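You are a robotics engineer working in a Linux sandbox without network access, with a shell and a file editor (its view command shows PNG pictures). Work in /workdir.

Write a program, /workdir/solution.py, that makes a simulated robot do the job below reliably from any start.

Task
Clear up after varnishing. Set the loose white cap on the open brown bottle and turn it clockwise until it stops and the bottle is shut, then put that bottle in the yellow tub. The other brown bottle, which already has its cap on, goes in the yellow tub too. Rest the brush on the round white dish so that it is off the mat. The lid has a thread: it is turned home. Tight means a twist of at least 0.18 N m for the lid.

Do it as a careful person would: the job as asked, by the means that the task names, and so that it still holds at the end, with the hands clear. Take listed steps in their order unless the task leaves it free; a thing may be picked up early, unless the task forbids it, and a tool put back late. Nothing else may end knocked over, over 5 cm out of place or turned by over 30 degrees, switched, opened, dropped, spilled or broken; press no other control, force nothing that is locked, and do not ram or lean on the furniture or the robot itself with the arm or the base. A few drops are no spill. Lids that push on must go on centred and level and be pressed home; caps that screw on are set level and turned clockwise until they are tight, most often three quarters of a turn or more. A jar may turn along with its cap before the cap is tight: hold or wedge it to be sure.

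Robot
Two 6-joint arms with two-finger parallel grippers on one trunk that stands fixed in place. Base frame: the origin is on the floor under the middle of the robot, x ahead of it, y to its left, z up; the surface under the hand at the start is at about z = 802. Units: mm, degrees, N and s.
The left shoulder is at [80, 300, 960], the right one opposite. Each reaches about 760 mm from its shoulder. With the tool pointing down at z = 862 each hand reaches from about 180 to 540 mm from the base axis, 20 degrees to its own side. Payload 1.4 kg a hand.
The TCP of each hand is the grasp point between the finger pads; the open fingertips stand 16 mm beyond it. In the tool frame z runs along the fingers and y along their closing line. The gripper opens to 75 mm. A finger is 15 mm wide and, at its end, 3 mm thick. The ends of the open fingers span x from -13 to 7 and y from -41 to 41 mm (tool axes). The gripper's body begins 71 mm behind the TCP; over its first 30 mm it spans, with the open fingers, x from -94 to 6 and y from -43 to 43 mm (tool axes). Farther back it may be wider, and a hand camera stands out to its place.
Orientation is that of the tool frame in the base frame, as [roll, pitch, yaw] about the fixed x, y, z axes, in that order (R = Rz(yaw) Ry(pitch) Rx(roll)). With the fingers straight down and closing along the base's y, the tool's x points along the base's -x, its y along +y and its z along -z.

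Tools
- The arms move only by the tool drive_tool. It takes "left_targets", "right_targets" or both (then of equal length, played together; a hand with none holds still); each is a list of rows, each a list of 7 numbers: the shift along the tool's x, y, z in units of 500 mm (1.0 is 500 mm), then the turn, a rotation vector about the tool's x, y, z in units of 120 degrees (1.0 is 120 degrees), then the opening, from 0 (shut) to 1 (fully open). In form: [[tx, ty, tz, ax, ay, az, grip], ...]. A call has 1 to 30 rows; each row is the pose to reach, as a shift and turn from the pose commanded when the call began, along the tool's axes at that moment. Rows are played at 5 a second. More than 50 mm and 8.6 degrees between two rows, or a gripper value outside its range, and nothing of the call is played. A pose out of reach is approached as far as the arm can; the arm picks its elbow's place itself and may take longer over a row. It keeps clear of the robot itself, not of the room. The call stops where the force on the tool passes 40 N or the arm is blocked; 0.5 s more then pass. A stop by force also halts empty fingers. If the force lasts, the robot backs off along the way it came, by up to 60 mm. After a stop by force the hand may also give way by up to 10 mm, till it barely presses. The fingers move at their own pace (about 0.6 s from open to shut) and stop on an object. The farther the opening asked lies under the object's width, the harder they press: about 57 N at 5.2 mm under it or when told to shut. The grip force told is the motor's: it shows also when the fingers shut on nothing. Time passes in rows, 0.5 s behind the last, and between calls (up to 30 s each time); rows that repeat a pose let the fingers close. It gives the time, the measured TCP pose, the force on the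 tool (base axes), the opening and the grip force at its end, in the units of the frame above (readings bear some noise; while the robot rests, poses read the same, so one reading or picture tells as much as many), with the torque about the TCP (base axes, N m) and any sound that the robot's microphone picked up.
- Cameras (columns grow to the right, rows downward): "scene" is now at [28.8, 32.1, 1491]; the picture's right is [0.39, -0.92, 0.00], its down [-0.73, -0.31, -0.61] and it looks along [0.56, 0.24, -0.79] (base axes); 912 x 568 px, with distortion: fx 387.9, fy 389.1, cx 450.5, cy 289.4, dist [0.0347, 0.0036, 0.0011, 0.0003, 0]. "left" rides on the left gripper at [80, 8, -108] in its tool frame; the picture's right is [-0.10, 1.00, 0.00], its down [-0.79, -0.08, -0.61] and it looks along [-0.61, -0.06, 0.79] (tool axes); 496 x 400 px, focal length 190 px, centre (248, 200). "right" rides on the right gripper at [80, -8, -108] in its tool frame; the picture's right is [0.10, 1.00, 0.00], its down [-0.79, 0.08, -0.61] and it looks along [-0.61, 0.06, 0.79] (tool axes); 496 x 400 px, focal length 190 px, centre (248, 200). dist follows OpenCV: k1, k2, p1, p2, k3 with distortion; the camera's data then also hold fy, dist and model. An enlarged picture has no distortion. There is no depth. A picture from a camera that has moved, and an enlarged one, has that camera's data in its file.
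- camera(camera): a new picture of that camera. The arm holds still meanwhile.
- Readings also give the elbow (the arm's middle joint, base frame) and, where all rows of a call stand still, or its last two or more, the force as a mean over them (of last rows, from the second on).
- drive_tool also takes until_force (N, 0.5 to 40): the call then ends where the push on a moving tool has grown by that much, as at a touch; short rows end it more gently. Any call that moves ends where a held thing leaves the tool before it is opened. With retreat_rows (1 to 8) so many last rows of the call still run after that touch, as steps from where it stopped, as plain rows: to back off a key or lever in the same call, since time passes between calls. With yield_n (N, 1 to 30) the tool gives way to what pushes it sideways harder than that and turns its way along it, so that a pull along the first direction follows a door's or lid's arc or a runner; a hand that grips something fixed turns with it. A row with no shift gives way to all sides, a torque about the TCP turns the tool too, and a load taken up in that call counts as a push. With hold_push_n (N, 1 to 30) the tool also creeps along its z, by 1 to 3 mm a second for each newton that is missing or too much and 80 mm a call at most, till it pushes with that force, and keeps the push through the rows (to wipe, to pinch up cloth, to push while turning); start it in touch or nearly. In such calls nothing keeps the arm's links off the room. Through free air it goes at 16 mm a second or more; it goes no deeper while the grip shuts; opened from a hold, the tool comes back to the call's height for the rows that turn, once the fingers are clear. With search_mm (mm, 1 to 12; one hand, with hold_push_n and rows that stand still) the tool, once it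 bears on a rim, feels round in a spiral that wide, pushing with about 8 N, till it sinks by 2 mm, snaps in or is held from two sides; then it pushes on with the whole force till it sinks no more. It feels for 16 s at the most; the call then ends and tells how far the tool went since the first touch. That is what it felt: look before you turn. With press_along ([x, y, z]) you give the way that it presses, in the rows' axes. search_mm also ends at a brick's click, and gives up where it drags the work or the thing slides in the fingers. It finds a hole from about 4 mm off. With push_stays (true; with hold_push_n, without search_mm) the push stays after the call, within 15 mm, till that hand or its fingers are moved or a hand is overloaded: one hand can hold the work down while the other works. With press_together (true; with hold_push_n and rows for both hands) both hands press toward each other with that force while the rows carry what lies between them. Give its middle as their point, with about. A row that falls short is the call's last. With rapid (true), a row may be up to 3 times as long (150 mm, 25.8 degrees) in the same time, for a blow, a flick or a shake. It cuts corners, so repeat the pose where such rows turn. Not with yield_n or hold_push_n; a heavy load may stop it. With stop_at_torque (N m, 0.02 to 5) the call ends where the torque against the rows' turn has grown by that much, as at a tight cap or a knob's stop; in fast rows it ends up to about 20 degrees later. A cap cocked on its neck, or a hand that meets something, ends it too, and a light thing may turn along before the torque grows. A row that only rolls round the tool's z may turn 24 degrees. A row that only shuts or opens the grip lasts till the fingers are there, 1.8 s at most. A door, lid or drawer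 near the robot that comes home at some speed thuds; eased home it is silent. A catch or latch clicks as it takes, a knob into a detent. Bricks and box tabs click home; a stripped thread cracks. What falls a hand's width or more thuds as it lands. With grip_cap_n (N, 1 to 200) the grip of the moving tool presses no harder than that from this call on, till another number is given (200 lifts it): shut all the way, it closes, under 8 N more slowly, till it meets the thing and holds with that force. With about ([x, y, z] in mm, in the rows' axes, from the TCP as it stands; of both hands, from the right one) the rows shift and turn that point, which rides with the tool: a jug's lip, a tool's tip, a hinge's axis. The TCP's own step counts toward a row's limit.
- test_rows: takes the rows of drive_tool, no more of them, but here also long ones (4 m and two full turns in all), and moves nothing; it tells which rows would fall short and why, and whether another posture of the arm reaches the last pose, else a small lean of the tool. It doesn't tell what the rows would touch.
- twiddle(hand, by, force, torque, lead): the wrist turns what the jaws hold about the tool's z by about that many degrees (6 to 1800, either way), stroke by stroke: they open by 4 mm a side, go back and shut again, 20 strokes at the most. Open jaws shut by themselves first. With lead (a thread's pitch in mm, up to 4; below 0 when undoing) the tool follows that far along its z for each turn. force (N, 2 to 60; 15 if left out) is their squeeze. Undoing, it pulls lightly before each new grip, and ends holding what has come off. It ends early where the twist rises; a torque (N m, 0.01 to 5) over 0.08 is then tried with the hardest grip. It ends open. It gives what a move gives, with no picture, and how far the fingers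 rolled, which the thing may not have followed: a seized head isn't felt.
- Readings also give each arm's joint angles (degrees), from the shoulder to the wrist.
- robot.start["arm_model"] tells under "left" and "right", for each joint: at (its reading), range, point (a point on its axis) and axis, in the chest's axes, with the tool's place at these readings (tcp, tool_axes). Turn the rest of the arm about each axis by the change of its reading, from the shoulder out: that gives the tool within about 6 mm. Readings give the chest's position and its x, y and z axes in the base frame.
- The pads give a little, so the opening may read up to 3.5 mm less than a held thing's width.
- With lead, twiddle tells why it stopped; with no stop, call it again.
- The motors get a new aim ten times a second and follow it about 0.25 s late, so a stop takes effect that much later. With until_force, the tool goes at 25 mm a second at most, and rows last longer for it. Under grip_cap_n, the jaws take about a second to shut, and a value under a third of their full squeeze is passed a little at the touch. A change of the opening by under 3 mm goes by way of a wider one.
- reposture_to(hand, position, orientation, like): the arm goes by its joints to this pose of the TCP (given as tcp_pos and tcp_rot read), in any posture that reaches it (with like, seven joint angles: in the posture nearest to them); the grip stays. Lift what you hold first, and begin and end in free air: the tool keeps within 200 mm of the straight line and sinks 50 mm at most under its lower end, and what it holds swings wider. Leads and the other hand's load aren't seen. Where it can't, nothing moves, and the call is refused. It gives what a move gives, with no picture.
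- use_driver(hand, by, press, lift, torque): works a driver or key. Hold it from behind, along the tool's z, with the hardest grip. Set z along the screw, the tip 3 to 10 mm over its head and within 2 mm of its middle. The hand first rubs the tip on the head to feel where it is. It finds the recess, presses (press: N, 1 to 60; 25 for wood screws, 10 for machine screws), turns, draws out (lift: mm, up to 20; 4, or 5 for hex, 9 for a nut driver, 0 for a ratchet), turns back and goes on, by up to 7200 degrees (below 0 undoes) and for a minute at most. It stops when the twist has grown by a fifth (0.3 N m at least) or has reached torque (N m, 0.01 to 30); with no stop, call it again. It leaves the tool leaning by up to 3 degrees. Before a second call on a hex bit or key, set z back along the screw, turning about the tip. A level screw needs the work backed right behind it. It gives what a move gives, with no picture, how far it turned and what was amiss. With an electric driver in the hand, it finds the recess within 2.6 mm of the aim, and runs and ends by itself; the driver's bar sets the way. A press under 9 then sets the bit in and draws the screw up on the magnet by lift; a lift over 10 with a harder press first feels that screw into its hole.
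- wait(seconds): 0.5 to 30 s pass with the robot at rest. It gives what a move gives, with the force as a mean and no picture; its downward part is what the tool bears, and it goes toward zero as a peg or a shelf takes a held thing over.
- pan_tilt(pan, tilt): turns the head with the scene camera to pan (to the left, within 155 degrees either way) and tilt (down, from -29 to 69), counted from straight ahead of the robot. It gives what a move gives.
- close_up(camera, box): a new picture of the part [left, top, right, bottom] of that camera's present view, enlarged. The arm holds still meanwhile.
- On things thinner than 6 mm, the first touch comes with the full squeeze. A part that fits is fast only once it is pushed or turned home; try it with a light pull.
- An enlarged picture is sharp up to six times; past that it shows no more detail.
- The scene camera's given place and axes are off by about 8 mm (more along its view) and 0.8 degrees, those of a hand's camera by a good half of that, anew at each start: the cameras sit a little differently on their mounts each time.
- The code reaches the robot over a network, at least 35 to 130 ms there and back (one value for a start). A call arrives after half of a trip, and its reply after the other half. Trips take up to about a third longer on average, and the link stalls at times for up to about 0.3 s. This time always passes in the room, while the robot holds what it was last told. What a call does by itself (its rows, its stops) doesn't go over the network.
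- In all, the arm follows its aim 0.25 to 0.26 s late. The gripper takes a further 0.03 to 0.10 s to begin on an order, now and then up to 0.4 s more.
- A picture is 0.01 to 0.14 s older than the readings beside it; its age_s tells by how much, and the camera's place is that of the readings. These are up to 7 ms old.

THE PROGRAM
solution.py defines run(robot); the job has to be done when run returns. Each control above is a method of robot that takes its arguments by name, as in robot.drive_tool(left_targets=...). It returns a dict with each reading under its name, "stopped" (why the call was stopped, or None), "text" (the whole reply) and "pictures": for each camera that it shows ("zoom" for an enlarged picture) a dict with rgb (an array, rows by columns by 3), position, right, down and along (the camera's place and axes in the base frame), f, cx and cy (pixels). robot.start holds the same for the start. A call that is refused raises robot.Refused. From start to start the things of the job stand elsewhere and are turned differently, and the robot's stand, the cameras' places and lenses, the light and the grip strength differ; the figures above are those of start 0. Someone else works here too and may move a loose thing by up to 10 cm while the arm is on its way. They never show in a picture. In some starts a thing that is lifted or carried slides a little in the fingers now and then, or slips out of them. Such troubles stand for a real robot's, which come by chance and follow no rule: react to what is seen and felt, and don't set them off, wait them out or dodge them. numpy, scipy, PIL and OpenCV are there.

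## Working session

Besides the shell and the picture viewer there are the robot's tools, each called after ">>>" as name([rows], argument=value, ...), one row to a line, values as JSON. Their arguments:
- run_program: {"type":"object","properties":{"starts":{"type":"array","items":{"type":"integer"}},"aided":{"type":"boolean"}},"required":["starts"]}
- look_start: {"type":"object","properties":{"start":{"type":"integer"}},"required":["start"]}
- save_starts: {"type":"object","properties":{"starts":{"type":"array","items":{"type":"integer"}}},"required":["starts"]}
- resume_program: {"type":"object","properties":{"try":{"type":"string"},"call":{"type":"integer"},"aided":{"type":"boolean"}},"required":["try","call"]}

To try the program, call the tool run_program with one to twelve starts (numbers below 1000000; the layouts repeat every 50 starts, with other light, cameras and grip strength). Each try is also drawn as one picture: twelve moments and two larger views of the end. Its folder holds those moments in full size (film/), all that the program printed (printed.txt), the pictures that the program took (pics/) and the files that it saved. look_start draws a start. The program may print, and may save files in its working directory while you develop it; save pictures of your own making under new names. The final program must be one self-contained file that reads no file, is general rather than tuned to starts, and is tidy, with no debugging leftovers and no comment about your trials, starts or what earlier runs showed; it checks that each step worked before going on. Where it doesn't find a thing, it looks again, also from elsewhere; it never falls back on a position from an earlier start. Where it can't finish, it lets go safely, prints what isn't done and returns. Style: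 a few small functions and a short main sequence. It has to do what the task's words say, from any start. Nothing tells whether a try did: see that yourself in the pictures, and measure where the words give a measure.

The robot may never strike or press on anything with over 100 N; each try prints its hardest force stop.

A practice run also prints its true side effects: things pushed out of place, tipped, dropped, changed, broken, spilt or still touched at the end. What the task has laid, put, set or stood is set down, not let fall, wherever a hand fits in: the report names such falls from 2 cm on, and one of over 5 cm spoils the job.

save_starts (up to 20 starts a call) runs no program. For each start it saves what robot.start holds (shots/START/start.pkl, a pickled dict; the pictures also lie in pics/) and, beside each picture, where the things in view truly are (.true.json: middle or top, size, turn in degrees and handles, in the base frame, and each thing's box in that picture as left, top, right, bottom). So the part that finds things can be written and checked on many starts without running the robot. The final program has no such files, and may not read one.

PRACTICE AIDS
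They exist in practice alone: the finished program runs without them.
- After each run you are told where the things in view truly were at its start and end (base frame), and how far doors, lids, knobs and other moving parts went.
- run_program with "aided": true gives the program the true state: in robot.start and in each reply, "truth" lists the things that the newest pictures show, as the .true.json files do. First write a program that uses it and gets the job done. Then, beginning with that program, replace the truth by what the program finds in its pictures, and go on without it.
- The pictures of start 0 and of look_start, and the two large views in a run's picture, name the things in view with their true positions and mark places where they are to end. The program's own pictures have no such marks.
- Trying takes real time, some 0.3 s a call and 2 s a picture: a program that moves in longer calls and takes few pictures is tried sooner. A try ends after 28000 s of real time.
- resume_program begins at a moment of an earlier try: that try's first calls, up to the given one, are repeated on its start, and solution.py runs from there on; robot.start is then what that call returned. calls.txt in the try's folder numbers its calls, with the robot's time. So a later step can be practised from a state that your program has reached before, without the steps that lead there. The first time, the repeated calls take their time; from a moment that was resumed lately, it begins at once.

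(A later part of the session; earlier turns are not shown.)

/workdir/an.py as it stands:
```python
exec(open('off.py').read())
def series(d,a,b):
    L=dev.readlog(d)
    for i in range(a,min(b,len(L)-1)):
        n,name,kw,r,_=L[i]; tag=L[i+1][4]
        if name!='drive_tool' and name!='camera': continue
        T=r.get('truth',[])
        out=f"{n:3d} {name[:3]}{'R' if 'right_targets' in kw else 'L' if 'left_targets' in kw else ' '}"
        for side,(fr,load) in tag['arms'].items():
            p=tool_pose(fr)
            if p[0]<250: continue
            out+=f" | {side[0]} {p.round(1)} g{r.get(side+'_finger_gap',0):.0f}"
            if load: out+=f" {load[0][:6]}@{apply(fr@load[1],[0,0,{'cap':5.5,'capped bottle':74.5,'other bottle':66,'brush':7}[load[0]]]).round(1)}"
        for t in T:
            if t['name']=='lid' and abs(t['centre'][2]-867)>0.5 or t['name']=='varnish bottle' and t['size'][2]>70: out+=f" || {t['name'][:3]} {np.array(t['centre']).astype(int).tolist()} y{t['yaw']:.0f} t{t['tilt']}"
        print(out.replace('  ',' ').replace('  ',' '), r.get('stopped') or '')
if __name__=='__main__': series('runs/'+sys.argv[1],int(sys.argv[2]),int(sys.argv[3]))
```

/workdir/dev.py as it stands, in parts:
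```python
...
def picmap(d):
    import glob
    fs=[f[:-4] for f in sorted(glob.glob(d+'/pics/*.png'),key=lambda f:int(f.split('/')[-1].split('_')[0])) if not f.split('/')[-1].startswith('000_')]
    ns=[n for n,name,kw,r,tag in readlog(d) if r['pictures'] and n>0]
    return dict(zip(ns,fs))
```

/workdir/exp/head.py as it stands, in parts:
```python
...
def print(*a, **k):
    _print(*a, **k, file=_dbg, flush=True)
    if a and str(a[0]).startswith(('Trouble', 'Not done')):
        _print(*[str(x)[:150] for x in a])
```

>>> run_program(starts=[1,14,39,24,5,32,2,4,6,7,8,9], aided=true)

```text
start 1: the program ran to its end; ended at 483 s after 294 calls; force stops 0; side effects: none; picture: runs/020_start1/film.png
truly, at the start (base frame, mm): varnish bottle middle [527.0, -55.0, 839.0], turned 125.0 degrees; yellow parts tub middle [789.0, 136.0, 829.0], turned -114.0 degrees; varnish bottle middle [550.0, 30.0, 835.0], turned -90.0 degrees; glue brush middle [476.0, 218.0, 808.0], turned 56.0 degrees; glue dish middle [681.0, 307.0, 816.0], turned 152.0 degrees; long spacer block middle [620.0, -486.0, 825.0], turned -90.0 degrees; lid middle [670.0, -210.0, 807.0], turned -90.0 degrees; lid middle [550.0, 30.0, 867.0], turned -90.0 degrees; taped riser block middle [652.0, 612.0, 881.0], turned -90.0 degrees
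truly, at the end (base frame, mm): varnish bottle middle [724.0, 123.0, 843.0], turned 142.0 degrees; yellow parts tub middle [768.0, 143.0, 829.0], turned -123.0 degrees; varnish bottle middle [766.0, 178.0, 839.0], turned -79.0 degrees; glue brush middle [667.0, 302.0, 835.0], turned 13.0 degrees; glue dish middle [681.0, 307.0, 816.0], turned 152.0 degrees

start 14: the program ran to its end; ended at 164 s after 151 calls; force stops 8, the hardest at 57 N; side effects: none; picture: runs/020_start14/film.png
truly, at the start (base frame, mm): varnish bottle middle [471.0, -218.0, 839.0], turned 118.0 degrees; yellow parts tub middle [725.0, -19.0, 829.0], turned -91.0 degrees; varnish bottle middle [460.0, 0.0, 835.0], turned -90.0 degrees; glue brush middle [389.0, 169.0, 808.0], turned 171.0 degrees; glue dish middle [573.0, 347.0, 816.0], turned 164.0 degrees; lid middle [460.0, 0.0, 867.0], turned -90.0 degrees; long spacer block middle [620.0, -336.0, 825.0], turned -90.0 degrees; lid middle [580.0, -240.0, 807.0], turned -90.0 degrees
truly, at the end (base frame, mm): varnish bottle middle [471.0, -218.0, 839.0], turned 118.0 degrees; yellow parts tub middle [725.0, -19.0, 829.0], turned -91.0 degrees; varnish bottle middle [460.0, 0.0, 835.0], turned -90.0 degrees; glue brush middle [389.0, 169.0, 808.0], turned 171.0 degrees; glue dish middle [573.0, 347.0, 816.0], turned 164.0 degrees; lid middle [580.0, -240.0, 807.0], turned -90.0 degrees; lid middle [460.0, 0.0, 867.0], turned -90.0 degrees; long spacer block middle [620.0, -336.0, 825.0], turned -90.0 degrees
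Trouble: the right arm was stopped: stopped in row 9 (right hand): the force on the tool passed its limit at 55 N (the readings are from after the stop); the c
Trouble: the right arm was stopped: stopped in row 8 (right hand): the force on the tool passed its limit at 48 N (the readings are from after the stop); the c
Trouble: the right arm was stopped: stopped in row 7 (right hand): the force on the tool passed its limit at 40 N (the readings are from after the stop); the c
Trouble: the right arm was stopped: stopped in row 9 (right hand): the force on the tool passed its limit at 54 N (the readings are from after the stop); the c
Trouble: the right arm was stopped: stopped in row 9 (right hand): the force on the tool passed its limit at 49 N (the readings are from after the stop); the c
Trouble: the right arm was stopped: stopped in row 9 (right hand): the force on the tool passed its limit at 54 N (the readings are from after the stop); the c
Trouble: the right arm was stopped: stopped in row 8 (right hand): the force on the tool passed its limit at 57 N (the readings are from after the stop); the c
Trouble: the right arm was stopped: stopped in row 8 (right hand): the force on the tool passed its limit at 48 N (the readings are from after the stop); the c
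Not done: the cap belongs at the open bottle.
Not done: the capped bottle belongs at the tub.
Not done: the other bottle belongs at the tub.
Not done: the brush belongs at the dish.

start 39: the program ran to its end; ended at 934 s after 645 calls; force stops 0; side effects: none; picture: runs/020_start39/film.png
truly, at the start (base frame, mm): varnish bottle middle [587.0, -280.0, 839.0], turned -90.0 degrees; yellow parts tub middle [799.0, -123.0, 829.0], turned -24.0 degrees; varnish bottle middle [527.0, -120.0, 835.0], turned -90.0 degrees; glue brush middle [434.0, 32.0, 808.0], turned 158.0 degrees; glue dish middle [616.0, 236.0, 816.0], turned -127.0 degrees; lid middle [527.0, -120.0, 867.0], turned -90.0 degrees; lid middle [647.0, -360.0, 807.0], turned -90.0 degrees; taped riser block middle [552.0, 462.0, 881.0], turned -90.0 degrees; short stop block middle [535.0, 538.0, 980.0], turned -110.0 degrees; long spacer block middle [520.0, -636.0, 825.0], turned -90.0 degrees
truly, at the end (base frame, mm): varnish bottle middle [717.0, -129.0, 843.0], turned -19.0 degrees; yellow parts tub middle [765.0, -123.0, 829.0], turned -25.0 degrees; varnish bottle middle [529.0, -174.0, 835.0], turned -101.0 degrees; glue brush middle [434.0, 32.0, 808.0], turned 158.0 degrees; glue dish middle [616.0, 236.0, 816.0], turned -127.0 degrees; lid middle [529.0, -174.0, 867.0], turned -101.0 degrees; short stop block middle [535.0, 538.0, 980.0], turned -110.0 degrees; taped riser block middle [552.0, 462.0, 881.0], turned -90.0 degrees
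Trouble: the other bottle cannot be brought to the tub
Trouble: the other bottle cannot be brought to the tub
Trouble: the other bottle cannot be brought to the tub
Trouble: the other bottle cannot be brought to the tub
Trouble: the other bottle cannot be brought to the tub
Trouble: the other bottle cannot be brought to the tub
Trouble: the other bottle cannot be brought to the tub
Not done: the other bottle belongs at the tub.
Not done: the brush belongs at the dish.

start 24: the program ran to its end; ended at 561 s after 428 calls; force stops 0; side effects: none; picture: runs/020_start24/film.png
truly, at the start (base frame, mm): varnish bottle middle [397.0, -290.0, 839.0], turned -151.0 degrees; yellow parts tub middle [637.0, -196.0, 829.0], turned -79.0 degrees; varnish bottle middle [410.0, -140.0, 835.0], turned -90.0 degrees; glue brush middle [349.0, 68.0, 808.0], turned -121.0 degrees; glue dish middle [520.0, 90.0, 816.0], turned -90.0 degrees; lid middle [410.0, -140.0, 867.0], turned -90.0 degrees; long spacer block middle [570.0, -486.0, 825.0], turned -90.0 degrees; taped riser block middle [602.0, 612.0, 881.0], turned -90.0 degrees; short stop block middle [585.0, 688.0, 980.0], turned -110.0 degrees
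truly, at the end (base frame, mm): varnish bottle middle [608.0, -171.0, 843.0], turned -84.0 degrees; yellow parts tub middle [637.0, -196.0, 829.0], turned -79.0 degrees; varnish bottle middle [620.0, -235.0, 839.0], turned -138.0 degrees; glue brush middle [349.0, 68.0, 808.0], turned -121.0 degrees; glue dish middle [520.0, 90.0, 816.0], turned -90.0 degrees; lid middle [620.0, -235.0, 871.0], turned -138.0 degrees; lid middle [608.0, -171.0, 879.0], turned 87.0 degrees; long spacer block middle [570.0, -486.0, 825.0], turned -90.0 degrees
Trouble: the brush does not stay put
Trouble: the brush does not stay put
Trouble: the brush does not stay put
Trouble: the brush does not stay put
Trouble: the brush does not stay put
Trouble: the brush does not stay put
Not done: the brush belongs at the dish.

start 5: the program ran to its end; ended at 403 s after 257 calls; force stops 0; side effects: none; picture: runs/020_start5/film.png
truly, at the start (base frame, mm): varnish bottle middle [326.0, -129.0, 839.0], turned -63.0 degrees; yellow parts tub middle [523.0, 69.0, 829.0], turned -88.0 degrees; varnish bottle middle [352.0, 30.0, 835.0], turned -90.0 degrees; glue brush middle [376.0, 226.0, 808.0], turned -137.0 degrees; glue dish middle [576.0, 272.0, 816.0], turned -140.0 degrees; lid middle [472.0, -210.0, 807.0], turned -90.0 degrees; long spacer block middle [570.0, -486.0, 825.0], turned -90.0 degrees; lid middle [352.0, 30.0, 867.0], turned -90.0 degrees; taped riser block middle [602.0, 612.0, 881.0], turned -90.0 degrees; short stop block middle [585.0, 688.0, 980.0], turned -110.0 degrees
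truly, at the end (base frame, mm): varnish bottle middle [503.0, 32.0, 843.0], turned -23.0 degrees; yellow parts tub middle [523.0, 69.0, 829.0], turned -88.0 degrees; varnish bottle middle [533.0, 107.0, 839.0], turned -73.0 degrees; glue brush middle [578.0, 274.0, 836.0], turned 179.0 degrees; glue dish middle [576.0, 272.0, 816.0], turned -140.0 degrees; long spacer block middle [570.0, -486.0, 825.0], turned -90.0 degrees; lid middle [503.0, 32.0, 879.0], turned 88.0 degrees

start 32: the program ran to its end; ended at 431 s after 303 calls; force stops 0; side effects: none; picture: runs/020_start32/film.png
truly, at the start (base frame, mm): varnish bottle middle [495.0, 120.0, 839.0], turned 26.0 degrees; yellow parts tub middle [619.0, 137.0, 829.0], turned 64.0 degrees; varnish bottle middle [410.0, 152.0, 835.0], turned -90.0 degrees; glue brush middle [496.0, 274.0, 808.0], turned 176.0 degrees; glue dish middle [566.0, 394.0, 816.0], turned 54.0 degrees; lid middle [410.0, 152.0, 867.0], turned -90.0 degrees; long spacer block middle [570.0, -436.0, 825.0], turned -90.0 degrees; lid middle [530.0, -88.0, 807.0], turned -90.0 degrees; taped riser block middle [602.0, 662.0, 881.0], turned -90.0 degrees
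truly, at the end (base frame, mm): varnish bottle middle [613.0, 177.0, 843.0], turned 57.0 degrees; yellow parts tub middle [619.0, 137.0, 829.0], turned 64.0 degrees; varnish bottle middle [615.0, 98.0, 839.0], turned -102.0 degrees; glue brush middle [560.0, 387.0, 836.0], turned -150.0 degrees; glue dish middle [566.0, 394.0, 816.0], turned 54.0 degrees; long spacer block middle [570.0, -436.0, 825.0], turned -90.0 degrees
Trouble: the left arm was stopped: stopped in row 2 (left hand): the held thing left the tool; the commanded pose is now the measured one

start 2: the program ran to its end; ended at 427 s after 274 calls; force stops 0; side effects: none; picture: runs/020_start2/film.png
truly, at the start (base frame, mm): varnish bottle middle [457.0, -110.0, 839.0], turned -72.0 degrees; yellow parts tub middle [728.0, 36.0, 829.0], turned 86.0 degrees; varnish bottle middle [460.0, 86.0, 835.0], turned -90.0 degrees; glue brush middle [437.0, 229.0, 808.0], turned -69.0 degrees; glue dish middle [624.0, 237.0, 816.0], turned -108.0 degrees; lid middle [460.0, 86.0, 867.0], turned -90.0 degrees; lid middle [580.0, -154.0, 807.0], turned -90.0 degrees; long spacer block middle [620.0, -486.0, 825.0], turned -90.0 degrees; taped riser block middle [652.0, 612.0, 881.0], turned -90.0 degrees
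truly, at the end (base frame, mm): varnish bottle middle [692.0, -2.0, 843.0], turned -45.0 degrees; yellow parts tub middle [721.0, 35.0, 829.0], turned 83.0 degrees; varnish bottle middle [707.0, 72.0, 839.0], turned -125.0 degrees; glue brush middle [608.0, 237.0, 835.0], turned 0.0 degrees; glue dish middle [624.0, 237.0, 816.0], turned -108.0 degrees

start 4: the program ran to its end; ended at 412 s after 245 calls; force stops 0; side effects: none; picture: runs/020_start4/film.png
truly, at the start (base frame, mm): varnish bottle middle [450.0, 44.0, 839.0], turned 18.0 degrees; yellow parts tub middle [588.0, 73.0, 829.0], turned 171.0 degrees; varnish bottle middle [410.0, 116.0, 835.0], turned -90.0 degrees; glue brush middle [342.0, 218.0, 808.0], turned -97.0 degrees; glue dish middle [660.0, 297.0, 816.0], turned 70.0 degrees; lid middle [410.0, 116.0, 867.0], turned -90.0 degrees; lid middle [530.0, -124.0, 807.0], turned -90.0 degrees; long spacer block middle [570.0, -486.0, 825.0], turned -90.0 degrees; taped riser block middle [602.0, 612.0, 881.0], turned -90.0 degrees; short stop block middle [585.0, 688.0, 980.0], turned -110.0 degrees
truly, at the end (base frame, mm): varnish bottle middle [548.0, 57.0, 843.0], turned 37.0 degrees; yellow parts tub middle [588.0, 73.0, 829.0], turned 171.0 degrees; varnish bottle middle [617.0, 90.0, 839.0], turned -69.0 degrees; glue brush middle [644.0, 297.0, 835.0], turned 0.0 degrees; glue dish middle [660.0, 297.0, 816.0], turned 70.0 degrees; long spacer block middle [570.0, -486.0, 825.0], turned -90.0 degrees

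start 6: the program ran to its end; ended at 425 s after 273 calls; force stops 0; side effects: none; picture: runs/020_start6/film.png
truly, at the start (base frame, mm): varnish bottle middle [537.0, -171.0, 839.0], turned 17.0 degrees; yellow parts tub middle [639.0, -25.0, 829.0], turned 82.0 degrees; varnish bottle middle [460.0, -49.0, 835.0], turned -90.0 degrees; glue brush middle [491.0, 121.0, 808.0], turned -30.0 degrees; glue dish middle [649.0, 232.0, 816.0], turned 131.0 degrees; lid middle [580.0, -289.0, 807.0], turned -90.0 degrees; lid middle [460.0, -49.0, 867.0], turned -90.0 degrees; long spacer block middle [620.0, -486.0, 825.0], turned -90.0 degrees; taped riser block middle [652.0, 612.0, 881.0], turned -90.0 degrees
truly, at the end (base frame, mm): varnish bottle middle [642.0, -61.0, 843.0], turned 57.0 degrees; yellow parts tub middle [639.0, -25.0, 829.0], turned 82.0 degrees; varnish bottle middle [623.0, 11.0, 839.0], turned -68.0 degrees; glue brush middle [635.0, 233.0, 835.0], turned 2.0 degrees; glue dish middle [649.0, 232.0, 816.0], turned 131.0 degrees

start 7: the program ran to its end; ended at 447 s after 291 calls; force stops 0; side effects: none; picture: runs/020_start7/film.png
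truly, at the start (base frame, mm): varnish bottle middle [448.0, -33.0, 839.0], turned 72.0 degrees; yellow parts tub middle [657.0, 57.0, 829.0], turned 9.0 degrees; varnish bottle middle [449.0, 30.0, 835.0], turned -90.0 degrees; glue brush middle [355.0, 203.0, 808.0], turned -111.0 degrees; glue dish middle [697.0, 232.0, 816.0], turned -149.0 degrees; lid middle [569.0, -210.0, 807.0], turned -90.0 degrees; long spacer block middle [570.0, -486.0, 825.0], turned -90.0 degrees; lid middle [449.0, 30.0, 867.0], turned -90.0 degrees; taped riser block middle [602.0, 612.0, 881.0], turned -90.0 degrees; short stop block middle [585.0, 688.0, 980.0], turned -110.0 degrees
truly, at the end (base frame, mm): varnish bottle middle [621.0, 34.0, 843.0], turned 87.0 degrees; yellow parts tub middle [657.0, 57.0, 829.0], turned 8.0 degrees; varnish bottle middle [682.0, 80.0, 839.0], turned -53.0 degrees; glue brush middle [687.0, 232.0, 835.0], turned 1.0 degrees; glue dish middle [697.0, 232.0, 816.0], turned -149.0 degrees; long spacer block middle [570.0, -486.0, 825.0], turned -90.0 degrees
Trouble: the right arm was stopped: stopped in row 19 (right hand): the held thing left the tool; the commanded pose is now the measured one

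start 8: the program ran to its end; ended at 375 s after 240 calls; force stops 0; side effects: none; picture: runs/020_start8/film.png
truly, at the start (base frame, mm): varnish bottle middle [457.0, -69.0, 839.0], turned 42.0 degrees; yellow parts tub middle [649.0, 39.0, 829.0], turned 148.0 degrees; varnish bottle middle [410.0, 114.0, 835.0], turned -90.0 degrees; glue brush middle [400.0, 346.0, 808.0], turned -84.0 degrees; glue dish middle [636.0, 366.0, 816.0], turned 121.0 degrees; lid middle [410.0, 114.0, 867.0], turned -90.0 degrees; lid middle [530.0, -126.0, 807.0], turned -90.0 degrees; long spacer block middle [570.0, -536.0, 825.0], turned -90.0 degrees; taped riser block middle [602.0, 562.0, 881.0], turned -90.0 degrees; short stop block middle [585.0, 638.0, 980.0], turned -110.0 degrees
truly, at the end (base frame, mm): varnish bottle middle [608.0, 39.0, 843.0], turned 72.0 degrees; yellow parts tub middle [649.0, 37.0, 829.0], turned 146.0 degrees; varnish bottle middle [664.0, -3.0, 839.0], turned -92.0 degrees; glue brush middle [634.0, 364.0, 836.0], turned -166.0 degrees; glue dish middle [636.0, 366.0, 816.0], turned 121.0 degrees; long spacer block middle [570.0, -536.0, 825.0], turned -90.0 degrees

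start 9: the program ran to its end; ended at 384 s after 254 calls; force stops 0; side effects: none; picture: runs/020_start9/film.png
truly, at the start (base frame, mm): varnish bottle middle [445.0, -148.0, 839.0], turned -42.0 degrees; yellow parts tub middle [673.0, -70.0, 829.0], turned 149.0 degrees; varnish bottle middle [479.0, -20.0, 835.0], turned -90.0 degrees; glue brush middle [419.0, 175.0, 808.0], turned -21.0 degrees; glue dish middle [618.0, 250.0, 816.0], turned 22.0 degrees; lid middle [599.0, -260.0, 807.0], turned -90.0 degrees; lid middle [479.0, -20.0, 867.0], turned -90.0 degrees; long spacer block middle [570.0, -536.0, 825.0], turned -90.0 degrees; taped riser block middle [602.0, 562.0, 881.0], turned -90.0 degrees; short stop block middle [585.0, 638.0, 980.0], turned -110.0 degrees
truly, at the end (base frame, mm): varnish bottle middle [649.0, -45.0, 843.0], turned 8.0 degrees; yellow parts tub middle [673.0, -70.0, 829.0], turned 149.0 degrees; varnish bottle middle [690.0, -101.0, 839.0], turned -121.0 degrees; glue brush middle [605.0, 248.0, 835.0], turned 0.0 degrees; glue dish middle [618.0, 250.0, 816.0], turned 22.0 degrees; long spacer block middle [570.0, -536.0, 825.0], turned -90.0 degrees
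```

```bash
cd /workdir; cp -r src src_020; for s in 1 2 4 5 6 7 8 9 24 32 39; do echo "== $s"; grep "^   hook\|^   take\|^   load\|^Trouble\|:0\.[0-9][0-9] \|no fingertips" runs/020_start$s/dbg.txt | cut -c1-210 | sed 's/ *settled.*//' | head -24; done
```

```text
== 1
   load cap (array([-0.72,  1.39,  1.64,  1.26,  0.56,  0.  ]), np.float64(0.5632904477952505))
   hook (0, 0) [ 1.3  -0.73 -4.25]
   load capped bottle (array([-0.64, -1.19,  2.01, -0.26, -3.42,  0.07]), np.float64(0.7415730337078652))
   take [ 0.43 -0.   -1.3   1.69  2.22  0.  ]
16:0.09 32:0.04 48:0.02 64:0.09 80:0.06 96:0.07 112:0.13    take [ 0.83  0.21 -3.98  1.71 -0.45  0.  ]
16:0.06 32:0.06 48:0.10 64:0.19 75:0.27 82:0.35 86:0.38 90:0.42 94:0.62    take [ 2.49 -2.04 -4.69  0.26  1.14  0.  ]
== 2
   load cap (array([-1.54,  0.62,  1.3 , -0.26,  0.82, -0.  ]), np.float64(0.7819317962945374))
   hook (0, 0) [ 2.94 -0.53 -4.43]
   load capped bottle (array([-1.15, -0.07,  3.  ,  0.57, -2.49, -0.01]), np.float64(0.7816091954022989))
   take [ 3.96  0.26 -1.6   0.63  1.58  0.  ]
16:0.09 32:0.05 48:0.09 64:0.10 80:0.05 96:0.06 112:0.09    take [ 3.98  0.63 -4.49  1.36  0.67  0.  ]
16:0.05 32:0.04 48:0.09 64:0.21 74:0.33 78:0.38 82:0.44 86:0.50    take [ 1.49 -1.34 -0.15  1.66 -0.2  -0.  ]
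== 4
   no fingertips
   load cap (array([-0.09,  0.32,  0.53, -1.45,  1.32, -0.01]), np.float64(0.5017673749064638))
   hook (0, 0) [ 1.56 -1.27 -4.16]
   load capped bottle (array([ 0.94,  0.46, -0.86,  0.37, -0.37, -0.01]), np.float64(0.7191011235955056))
   take [ 0.69  1.62  2.9  -0.32 -0.41  0.  ]
16:0.07 32:0.06 48:0.09 64:0.05 80:0.05 96:0.10 112:0.08    take [ 1.31  2.    0.22 -0.25 -0.14  0.  ]
16:0.09 32:0.09 48:0.09 64:0.19 75:0.33 79:0.37 83:0.40 87:0.37    take [ 3.21 -0.21 -0.88 -0.86  1.02 -0.  ]
== 5
   no fingertips
   no fingertips
   no fingertips
   load cap (array([-0.35,  0.49,  0.53, -0.45,  0.2 , -0.  ]), np.float64(0.6761016817802614))
   hook (0, 0) [ 4.51 -1.17  0.53]
   load cap (array([-0.16, -0.13, -0.02, -0.1 ,  0.03,  0.  ]), np.float64(0.6618552713341914))
   hook (0, 0) [ 3.39 -0.59 -4.5 ]
   load capped bottle (array([-1.14,  1.08, -0.68,  0.11,  0.31,  0.  ]), np.float64(0.8604651162790697))
   take [-1.15  1.79  2.48 -0.   -0.07  0.  ]
16:0.06 32:0.11 48:0.11 64:0.06 80:0.09 96:0.11 112:0.05    take [ 0.16  1.61 -0.69 -0.63  0.01  0.  ]
16:0.10 32:0.12 48:0.08 64:0.17 76:0.27 83:0.38 87:0.39 91:0.43 95:0.60    take [ 1.39 -1.02  0.62 -1.34  1.44 -0.  ]
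== 6
   load cap None
   hook (0, 0) [ 0.19  0.47 -5.98]
   load capped bottle (array([-3.95,  0.47,  3.7 ,  0.38, -2.84,  0.  ]), np.float64(0.8068181818181818))
   take [ 2.09  1.64 -0.59  0.92  0.8   0.  ]
16:0.08 32:0.08 48:0.05 64:0.09 80:0.10 96:0.08 112:0.07    take [ 2.86  1.59 -3.66  0.16 -0.4   0.  ]
16:0.03 32:0.07 48:0.09 64:0.18 76:0.33 80:0.39 84:0.42 88:0.65    take [ 4.42 -0.35 -1.55  0.4   1.52 -0.  ]
== 7
Trouble: the right arm was stopped: stopped in row 19 (right hand): the held thing left the tool; the commanded pose is now the measured one
   load cap (array([-0.87,  0.72, -0.12,  0.11,  0.67,  0.  ]), np.float64(0.7454741950374001))
   hook (0, 0) [ 2.54 -0.74 -3.21]
   load capped bottle (array([-2.27, -0.23,  2.54,  0.41, -2.99,  0.  ]), np.float64(0.8636363636363636))
   take [ 1.74  1.87 -1.65  0.85  1.6   0.  ]
16:0.08 32:0.10 48:0.12 64:0.02 80:0.10 96:0.10 112:0.05    take [ 2.7   1.81 -3.24  0.98 -0.14  0.  ]
16:0.08 32:0.08 48:0.09 64:0.07 80:0.32 84:0.36 88:0.44 92:0.39    take [ 2.42 -0.85 -2.1   0.05  1.38  0.  ]
== 8
   load cap (array([-2.18,  0.8 ,  0.51, -0.75, -0.03, -0.  ]), np.float64(0.7882975156049615))
   hook (0, 0) [ 3.42 -1.13 -4.21]
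   load capped bottle (array([ 1.35, -0.02, -0.84,  0.49, -0.35, -0.  ]), np.float64(0.9195402298850575))
   take [ 4.82  0.25  3.54 -0.05 -0.62  0.  ]
16:0.10 32:0.12 48:0.07 64:0.11 80:0.11 96:0.09 112:0.07    take [ 6.2  -0.21  0.86 -0.44 -0.47  0.  ]
16:0.10 32:0.09 48:0.09 64:0.23 73:0.38 77:0.43 81:0.45 85:0.62    take [ 7.79 -0.48  2.69 -0.62  0.51 -0.  ]
== 9
   load cap (array([-0.99,  0.33,  0.74, -0.8 ,  0.57,  0.  ]), np.float64(0.5547880861078406))
   hook (0, 0) [ 3.54 -1.89 -4.18]
   load capped bottle (array([-0.25,  0.62,  0.24,  0.73, -0.2 , -0.  ]), np.float64(0.8735632183908046))
   take [-0.07  1.    0.78  0.31  0.59  0.  ]
16:0.05 32:0.06 48:0.05 64:0.09 80:0.05 96:0.05 112:0.06    take [ 0.25  1.03 -1.65  0.38  0.07  0.  ]
16:0.09 32:0.09 48:0.06 64:0.25 72:0.32 76:0.44 80:0.40 84:0.55    take [ 2.23 -0.62 -0.49 -0.11  0.98  0.  ]
== 24
   no fingertips
   load cap (array([-1.45, -0.27,  0.8 , -0.47,  1.09, -0.  ]), np.float64(0.9161961131312758))
   hook (0, 0) [ 2.72 -1.29 -5.38]
   load capped bottle (array([-1.23,  0.68, -0.19,  0.08,  0.59,  0.  ]), np.float64(0.8604651162790697))
   take [ 5.06 -0.46  4.4  -0.05 -0.2   0.  ]
16:0.07 32:0.03 48:0.08 64:0.06 80:0.12 96:0.06 112:0.05    take [ 6.23 -1.09  2.02 -0.82  0.15  0.  ]
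16:0.09 32:0.06 48:0.10 64:0.22 74:0.32 78:0.40 82:0.29 87:0.50 91:0.72    take [ 8.54 -0.68  0.85 -1.29  1.16  0.  ]
Trouble: the brush does not stay put
Trouble: the brush does not stay put
Trouble: the brush does not stay put
Trouble: the brush does not stay put
Trouble: the brush does not stay put
Trouble: the brush does not stay put
== 32
   load cap (array([-1.54, -0.76,  0.74,  0.87,  1.07,  0.01]), np.float64(0.6875))
   hook (0, 0) [ 2.66 -0.55 -4.12]
   load capped bottle (array([-0.44, -1.01,  1.41, -1.49, -3.37,  0.02]), np.float64(0.6629213483146067))
   take [ 3.79  0.61  1.02  3.42 -0.29 -0.  ]
16:0.06 32:0.05 48:0.07 64:0.06 80:0.07 96:0.11 112:0.10    take [ 6.32  1.49 -2.36  2.17 -2.68 -0.  ]
16:0.09 32:0.11 48:0.12 64:0.12 79:0.22 89:0.30 94:0.33 98:0.43 102:0.39 106:0.64    take [ 3.07  2.49 -2.71  1.14  1.56 -0.  ]
Trouble: the left arm was stopped: stopped in row 2 (left hand): the held thing left the tool; the commanded pose is now the measured one
== 39
   no fingertips
   load cap (array([-1.62,  0.19,  1.27, -0.34,  0.53, -0.  ]), np.float64(0.8289952420934789))
   hook (0, 0) [ 2.58 -2.63 -4.01]
   load capped bottle (array([-0.04,  0.34,  0.84,  0.47, -2.54, -0.02]), np.float64(0.8089887640449438))
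   take [-1.25  2.12 -2.47  1.03  2.17  0.  ]
16:0.06 32:0.04 48:0.05 64:0.11 80:0.08 96:0.12 112:0.05    take [-1.04  2.89 -6.    1.62  0.6   0.  ]
16:0.00 32:0.09 48:0.10 64:0.28 70:0.31 74:0.40 78:0.44 82:0.40    take None
Trouble: the other bottle cannot be brought to the tub
Trouble: the other bottle cannot be brought to the tub
Trouble: the other bottle cannot be brought to the tub
Trouble: the other bottle cannot be brought to the tub
Trouble: the other bottle cannot be brought to the tub
Trouble: the other bottle cannot be brought to the tub
Trouble: the other bottle cannot be brought to the tub
```

```bash
cd /workdir && sed -i "s/T=r.get('truth')$/T=[t for t in r.get('truth',[]) if 'size' in t]/" scan.py && python3 scan.py runs/020_* 2>&1 | grep -v SLID | cut -c1-250; grep -n "at call" runs/020_start{7,32,14}/dbg.txt | head -5
```

```text
runs/020_start1
  142->143 t239.9 drive_tool cap moved 5 [359.0, -218.0, 958.0]->[364.0, -217.0, 958.0] yaw 69.0->71.0 tilt 0; right hand was 15 off, now right 13 off at [ 368. -222.  969.] 
  204->205 t363.2 drive_tool tub moved 22 [789.0, 136.0, 829.0]->[768.0, 143.0, 829.0] yaw -114.0->-123.0 tilt 0; left hand was 76 off, now left 78 off at [723. 123. 889.] 
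runs/020_start14
runs/020_start2
  154->155 t282.1 drive_tool tub moved 7 [728.0, 36.0, 829.0]->[721.0, 35.0, 829.0] yaw 86.0->83.0 tilt 0; right hand was 83 off, now right 88 off at [670.  -6. 889.] 
  220->221 t373.9 drive_tool brush moved 94 [437.0, 229.0, 808.0]->[481.0, 312.0, 808.0] yaw -69.0->-58.0 tilt 0; left hand was 107 off, now left 113 off at [428. 218. 841.] 
runs/020_start24
runs/020_start32
  232->233 t361.1 drive_tool brush moved 4 [497.0, 276.0, 808.0]->[493.0, 278.0, 808.0] yaw 176.0->176.0 tilt 0; left hand was 16 off, now left 108 off at [485. 271. 915.] 
runs/020_start39
  168->169 t281.0 drive_tool tub moved 34 [799.0, -123.0, 829.0]->[765.0, -123.0, 829.0] yaw -24.0->-25.0 tilt 0; right hand was 78 off, now right 83 off at [ 716. -147.  891.] 
  370->371 t563.0 drive_tool shut moved 6 [528.0, -175.0, 836.0]->[529.0, -181.0, 836.0] yaw -99.0->-98.0 tilt 1; right hand was 39 off, now right 38 off at [ 534. -181.  873.] 
runs/020_start4
runs/020_start5
runs/020_start6
  130->131 t224.3 drive_tool cap moved 5 [382.0, -211.0, 963.0]->[382.0, -211.0, 958.0] yaw -173.0->-173.0 tilt 2; right hand was 28 off, now right 15 off at [ 379. -212.  972.] 
  242->243 t383.2 drive_tool brush moved 177 [492.0, 120.0, 901.0]->[632.0, 229.0, 902.0] yaw -29.0->1.0 tilt 0; left hand was 70 off, now left 70 off at [563. 230. 913.] 
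  256->257 t402.9 drive_tool brush moved 507 [203.0, 497.0, 991.0]->[629.0, 237.0, 903.0] yaw 56.0->2.0 tilt 1; left hand was 68 off, now left 70 off at [560. 235. 915.] 
runs/020_start7
  57->58 t106.3 drive_tool cap moved 166 [567.0, -210.0, 905.0]->[500.0, -94.0, 807.0] yaw -90.0->-53.0 tilt 0; right hand was 23 off, now right 124 off at [452. -59. 916.] stopped in row 19 (right hand): the held thing left the tool; the commanded p
runs/020_start8
runs/020_start9
runs/020_start7/dbg.txt:38:   at call 58 clock: 106.3
runs/020_start32/dbg.txt:116:   at call 234 clock: 361.9
runs/020_start14/dbg.txt:34:   at call 52 clock: 90.3
runs/020_start14/dbg.txt:71:   at call 65 clock: 99.3
runs/020_start14/dbg.txt:108:   at call 78 clock: 107.9
```

```bash
cd /workdir && sed -n 25,60p runs/020_start14/dbg.txt | cut -c1-220; python3 an.py 020_start14 45 54; python3 - <<'P'
import dev
pm=dev.picmap('runs/020_start14'); print({k:v for k,v in pm.items() if 44<k<56})
P
```

```text
   stock other bottle moved 0.2
      scene brush credit 0.2 score 1.07 z -7.9 [383.64 173.46]
   stock brush moved 0.2
      scene open bottle credit 0.2 score 1.09 z -0.4 [ 471.24 -212.34]
   stock open bottle moved 0.0
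      scene cap credit 0.2 score 0.90 z -4.6 [ 581.66 -232.91]
   unseen []
STATE stock0 after call 50
Trouble: the right arm was stopped: stopped in row 9 (right hand): the force on the tool passed its limit at 55 N (the readings are from after the stop); the commanded pose is now the measured one
   at call 52 clock: 90.3
left_tcp_pos: [173.6, 456.4, 1015.4]
left_tcp_rot: [-178.9, 29.7, -124.8]
left_wrist_force: [0.5, -0.1, -0.6]
left_wrist_torque: [0.02, 0.01, 0.03]
left_finger_gap: 74.8
left_gripper_force: 0.0
left_joint angles: [-55.0, -34.6, 0.0, 122.6, 62.4, 89.0, 0.2]
left_elbow: [-13.8, 194.0, 1177.0]
right_tcp_pos: [263.2, -301.2, 996.0]
right_tcp_rot: [179.7, 13.4, -179.3]
right_wrist_force: [-0.5, 1.2, 1.0]
right_wrist_torque: [-0.04, 0.16, -0.09]
right_finger_gap: 50.0
right_gripper_force: 0.1
right_joint angles: [-0.6, -17.8, 0.0, 115.0, 69.4, 89.4, -1.2]
right_elbow: [1.5, -297.2, 1210.6]
right joints allow a turn about the tool's z of: [130.0, -120.0]
chest position: [0.2, 0.2, 960.0]
chest axes: [[1.0, 0.0003, -0.0001], [-0.0003, 1.0, 0.0], [0.0001, 0.0, 1.0]]
head pan, tilt: [-0.1, 56.1]
stops so far: 1, the hardest at 55 N
stopped in row 9 (right hand): the force on the tool passed its limit at 55 N (the readings are from after the stop); the commanded pose is now the measured one
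      scene tub credit 0.2 score 1.07 z 1.0 [720.99  -8.27]
   stock tub moved 0.0
      scene dish credit 0.2 score 1.10 z -3.7 [562.54 355.61]
   stock dish moved 0.0
 51 driR || var [471, -218, 839] y118 t0 || lid [580, -240, 807] y-90 t0 
 52 driR | r [ 261.4 -299.2 996.1 2.7 13.6] g50 || var [471, -218, 839] y118 t0 || lid [580, -240, 807] y-90 t0 stopped in row 9 (right hand): the force on the tool passed its limit at 55 N (the readings are from after the stop); the commanded pose is now the measured one
 53 cam | r [ 261.4 -299.2 996.1 2.7 13.6] g0 || var [471, -218, 839] y118 t0 || lid [580, -240, 807] y-90 t0 
{45: 'runs/020_start14/pics/055_zoom', 46: 'runs/020_start14/pics/056_zoom', 47: 'runs/020_start14/pics/057_zoom', 48: 'runs/020_start14/pics/058_zoom', 49: 'runs/020_start14/pics/059_zoom', 50: 'runs/020_start14/pics/060_zoom', 53: 'runs/020_start14/pics/064_scene'}
```

```bash
cd /workdir && grep -n "brush" runs/020_start24/dbg.txt | cut -c1-200 | head -40; echo; grep -n "dish" runs/020_start6/dbg.txt | cut -c1-200 | tail -14; echo; sed -n '/STATE stock1/,/Trouble/p' runs/020_start39/dbg.txt | cut -c1-200 | grep -v settled | head -30
```

```text
5:      scene brush credit 0 score 0.88 z 4.4 [349.25  69.02]
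24:      scene brush credit 0.2 score 1.03 z 0.9 [349.44  73.89]
25:   stock brush moved 0.3
75:      scene brush credit 0.2 score 1.09 z 1.0 [349.44  74.02]
76:   stock brush moved 0.1
103:      scene brush credit 0.2 score 1.06 z 1.6 [349.44  73.96]
104:   stock brush moved 0.1
110:      right brush credit 0.2 score 0.92 z -1.0 [352.21  83.95]
111:   right sees brush at [352.69  85.24 800.06] was [349.71  74.36 801.05]
112:      right brush credit 0.2 score 0.89 z -1.2 [359.82  98.52]
113:   right sees brush at [358.96 104.36 798.86] was [352.69  85.24 800.06]
114:      right brush credit 0.2 score 0.91 z 2.2 [354.01  83.37]
115:   right sees brush at [353.32  81.06 801.06] was [358.96 104.36 798.86]
116:      right brush credit 0.2 score 0.98 z -0.7 [353.8   81.66]
117:   right sees brush at [354.5   82.59 800.28] was [353.32  81.06 801.06]
118:      right brush credit 0.2 score 0.93 z 0.6 [357.41 100.26]
119:   right sees brush at [357.07  99.15 800.95] was [354.5   82.59 800.28]
120:      right brush credit 0.2 score 0.90 z 0.5 [352.29  81.95]
121:   right sees brush at [353.83  80.73 801.42] was [357.07  99.15 800.95]
122:Trouble: the brush does not stay put
151:      scene brush credit 0.2 score 1.01 z 0.9 [349.25  73.88]
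152:   stock brush moved 8.2
158:      right brush credit 0.2 score 0.92 z -1.7 [351.91  83.42]
159:   right sees brush at [353.09  85.44 799.79] was [349.44  74.34 801.44]
160:      right brush credit 0.2 score 0.90 z -0.7 [360.42  99.79]
161:   right sees brush at [358.99 103.77 799.12] was [353.09  85.44 799.79]
162:      right brush credit 0.2 score 0.87 z 0.5 [353.71  83.54]
163:   right sees brush at [355.22  82.07 799.64] was [358.99 103.77 799.12]
164:      right brush credit 0.2 score 0.93 z 0.3 [354.54  83.79]
165:   right sees brush at [354.34  82.89 799.99] was [355.22  82.07 799.64]
166:      right brush credit 0.2 score 0.89 z -1.4 [357.27  99.78]
167:   right sees brush at [359.32 105.21 798.65] was [354.34  82.89 799.99]
168:      right brush credit 0.2 score 0.91 z 0.9 [354.28  83.42]
169:   right sees brush at [354.86  81.96 799.62] was [359.32 105.21 798.65]
170:Trouble: the brush does not stay put
199:      scene brush credit 0.2 score 1.10 z 3.8 [350.12  74.1 ]
200:   stock brush moved 8.9
206:      right brush credit 0.2 score 0.88 z -0.3 [352.48  85.37]
207:   right sees brush at [352.99  85.79 799.36] was [350.49  74.55 799.64]
208:      right brush credit 0.2 score 0.88 z -0.1 [365.17  99.83]

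27:   stock dish moved 0.2
83:      scene dish credit 0.2 score 1.04 z -4.4 [647.74 230.38]
84:   stock dish moved 0.0
110:      scene dish credit 0.2 score 1.04 z -4.2 [647.71 230.4 ]
111:   stock dish moved 0.1
128:      left dish credit 0.2 score 0.95 z -2.6 [645.86 235.37]
129:   left sees dish at [645.21 235.52 800.99] was [647.29 230.3  801.  ]
130:      scene dish credit 0 score 0.31 z 2.8 [816.76 419.08]
131:      scene dish credit 0 score 0.19 z 9.6 [145.34 387.2 ]
132:      scene dish credit 0 score 0.23 z 5.1 [669.49 232.02]
133:      scene dish credit 0.2 score 1.03 z -4.5 [647.72 230.46]
134:   scene sees dish at [647.31 230.45 800.99] was [645.21 235.52 800.99]
139:      scene dish credit 0.2 score 0.76 z -4.0 [647.34 230.62]
140:   stock dish moved 0.1

STATE stock1 after call 183
      right other bottle credit 0.2 score 1.12 z -1.4 [ 533.99 -124.81]
   right sees other bottle at [ 535.42 -124.41  799.02] was [ 532.99 -125.4   800.96]
      right other bottle credit 0.2 score 0.99 z -0.5 [ 535.82 -125.55]
   right sees other bottle at [ 536.44 -125.49  798.66] was [ 535.42 -124.41  799.02]
at other bottle t311.0 pose [ 530.91 -127.11  873.71   14.94   37.02] lag [-0.24  0.8  -0.06  0.02 -0.25 -0.1 ] F [1.  1.2 2.1] M [-0.03  0.04 -0.01] gap 49.8  
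lifted     t315.0 pose [ 530.44 -128.08  970.49   14.88   36.3 ] lag [-0.1  -1.12 -0.16 -0.2  -0.14  0.12] F [-4.4 -0.7 -4. ] M [ 0.03 -0.11 -0.02] gap 24.3  
set        t326.9 pose [ 532.83 -181.5   873.05   14.93   36.08] lag [-0.01  0.81  0.19  0.63  0.07  0.06] F [-0.7  0.6  2. ] M [-0.05  0.02 -0.02] gap 24.3  
      right other bottle credit 0.2 score 0.95 z -3.2 [ 533.86 -181.18]
   right sees other bottle at [ 537.72 -180.35  797.73] was [ 537.17 -180.21  801.  ]
      right other bottle credit 0.2 score 1.02 z -0.1 [ 537.86 -180.06]
   right sees other bottle at [ 537.83 -180.18  797.78] was [ 537.72 -180.35  797.73]
at other bottle t338.6 pose [ 533.71 -181.12  873.16   14.87   35.78] lag [-0.02  0.58  0.5  -0.61 -0.26 -0.27] F [-1.   0.   2.4] M [-0.03  0.08 -0.04] gap 50.3  
lifted     t342.7 pose [ 532.65 -180.73  970.54   15.17   35.36] lag [ 0.12 -0.86 -0.76  0.34  0.17 -0.05] F [-0.2  0.5 -2.4] M [ 0.03 -0.04  0.  ] gap 24.3  
set        t352.5 pose [ 533.33 -180.61  872.85   14.82   35.98] lag [0.02 0.87 0.18 0.68 0.03 0.01] F [-2.1 -1.5  2.3] M [-0.01  0.1   0.03] gap 24.3  
      right other bottle credit 0.2 score 1.04 z -2.5 [ 533.   -180.82]
   right sees other bottle at [ 535.9  -179.67  798.43] was [ 537.68 -179.55  801.  ]
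      right other bottle credit 0.2 score 1.03 z -0.7 [ 535.75 -181.08]
   right sees other bottle at [ 536.49 -180.89  797.49] was [ 535.9  -179.67  798.43]
at other bottle t365.1 pose [ 531.53 -182.18  872.47   14.77   35.98] lag [-0.25  0.68  0.25 -0.45 -0.27 -0.4 ] F [-1.   0.2  1.1] M [ 0.01  0.05 -0.04] gap 50.2  
lifted     t369.1 pose [ 530.53 -182.79  970.07   15.07   35.46] lag [ 0.07 -0.82 -0.89  0.53  0.13  0.09] F [-4.3 -0.4 -3.9] M [ 0.05 -0.11 -0.03] gap 24.3  
set        t378.0 pose [ 530.35 -181.46  871.2    14.97   35.49] lag [-0.2   0.85 -0.1   0.68  0.02 -0.01] F [-0.4 -0.1  2.3] M [-0.01  0.12  0.02] gap 24.3  
Trouble: the other bottle cannot be brought to the tub
```

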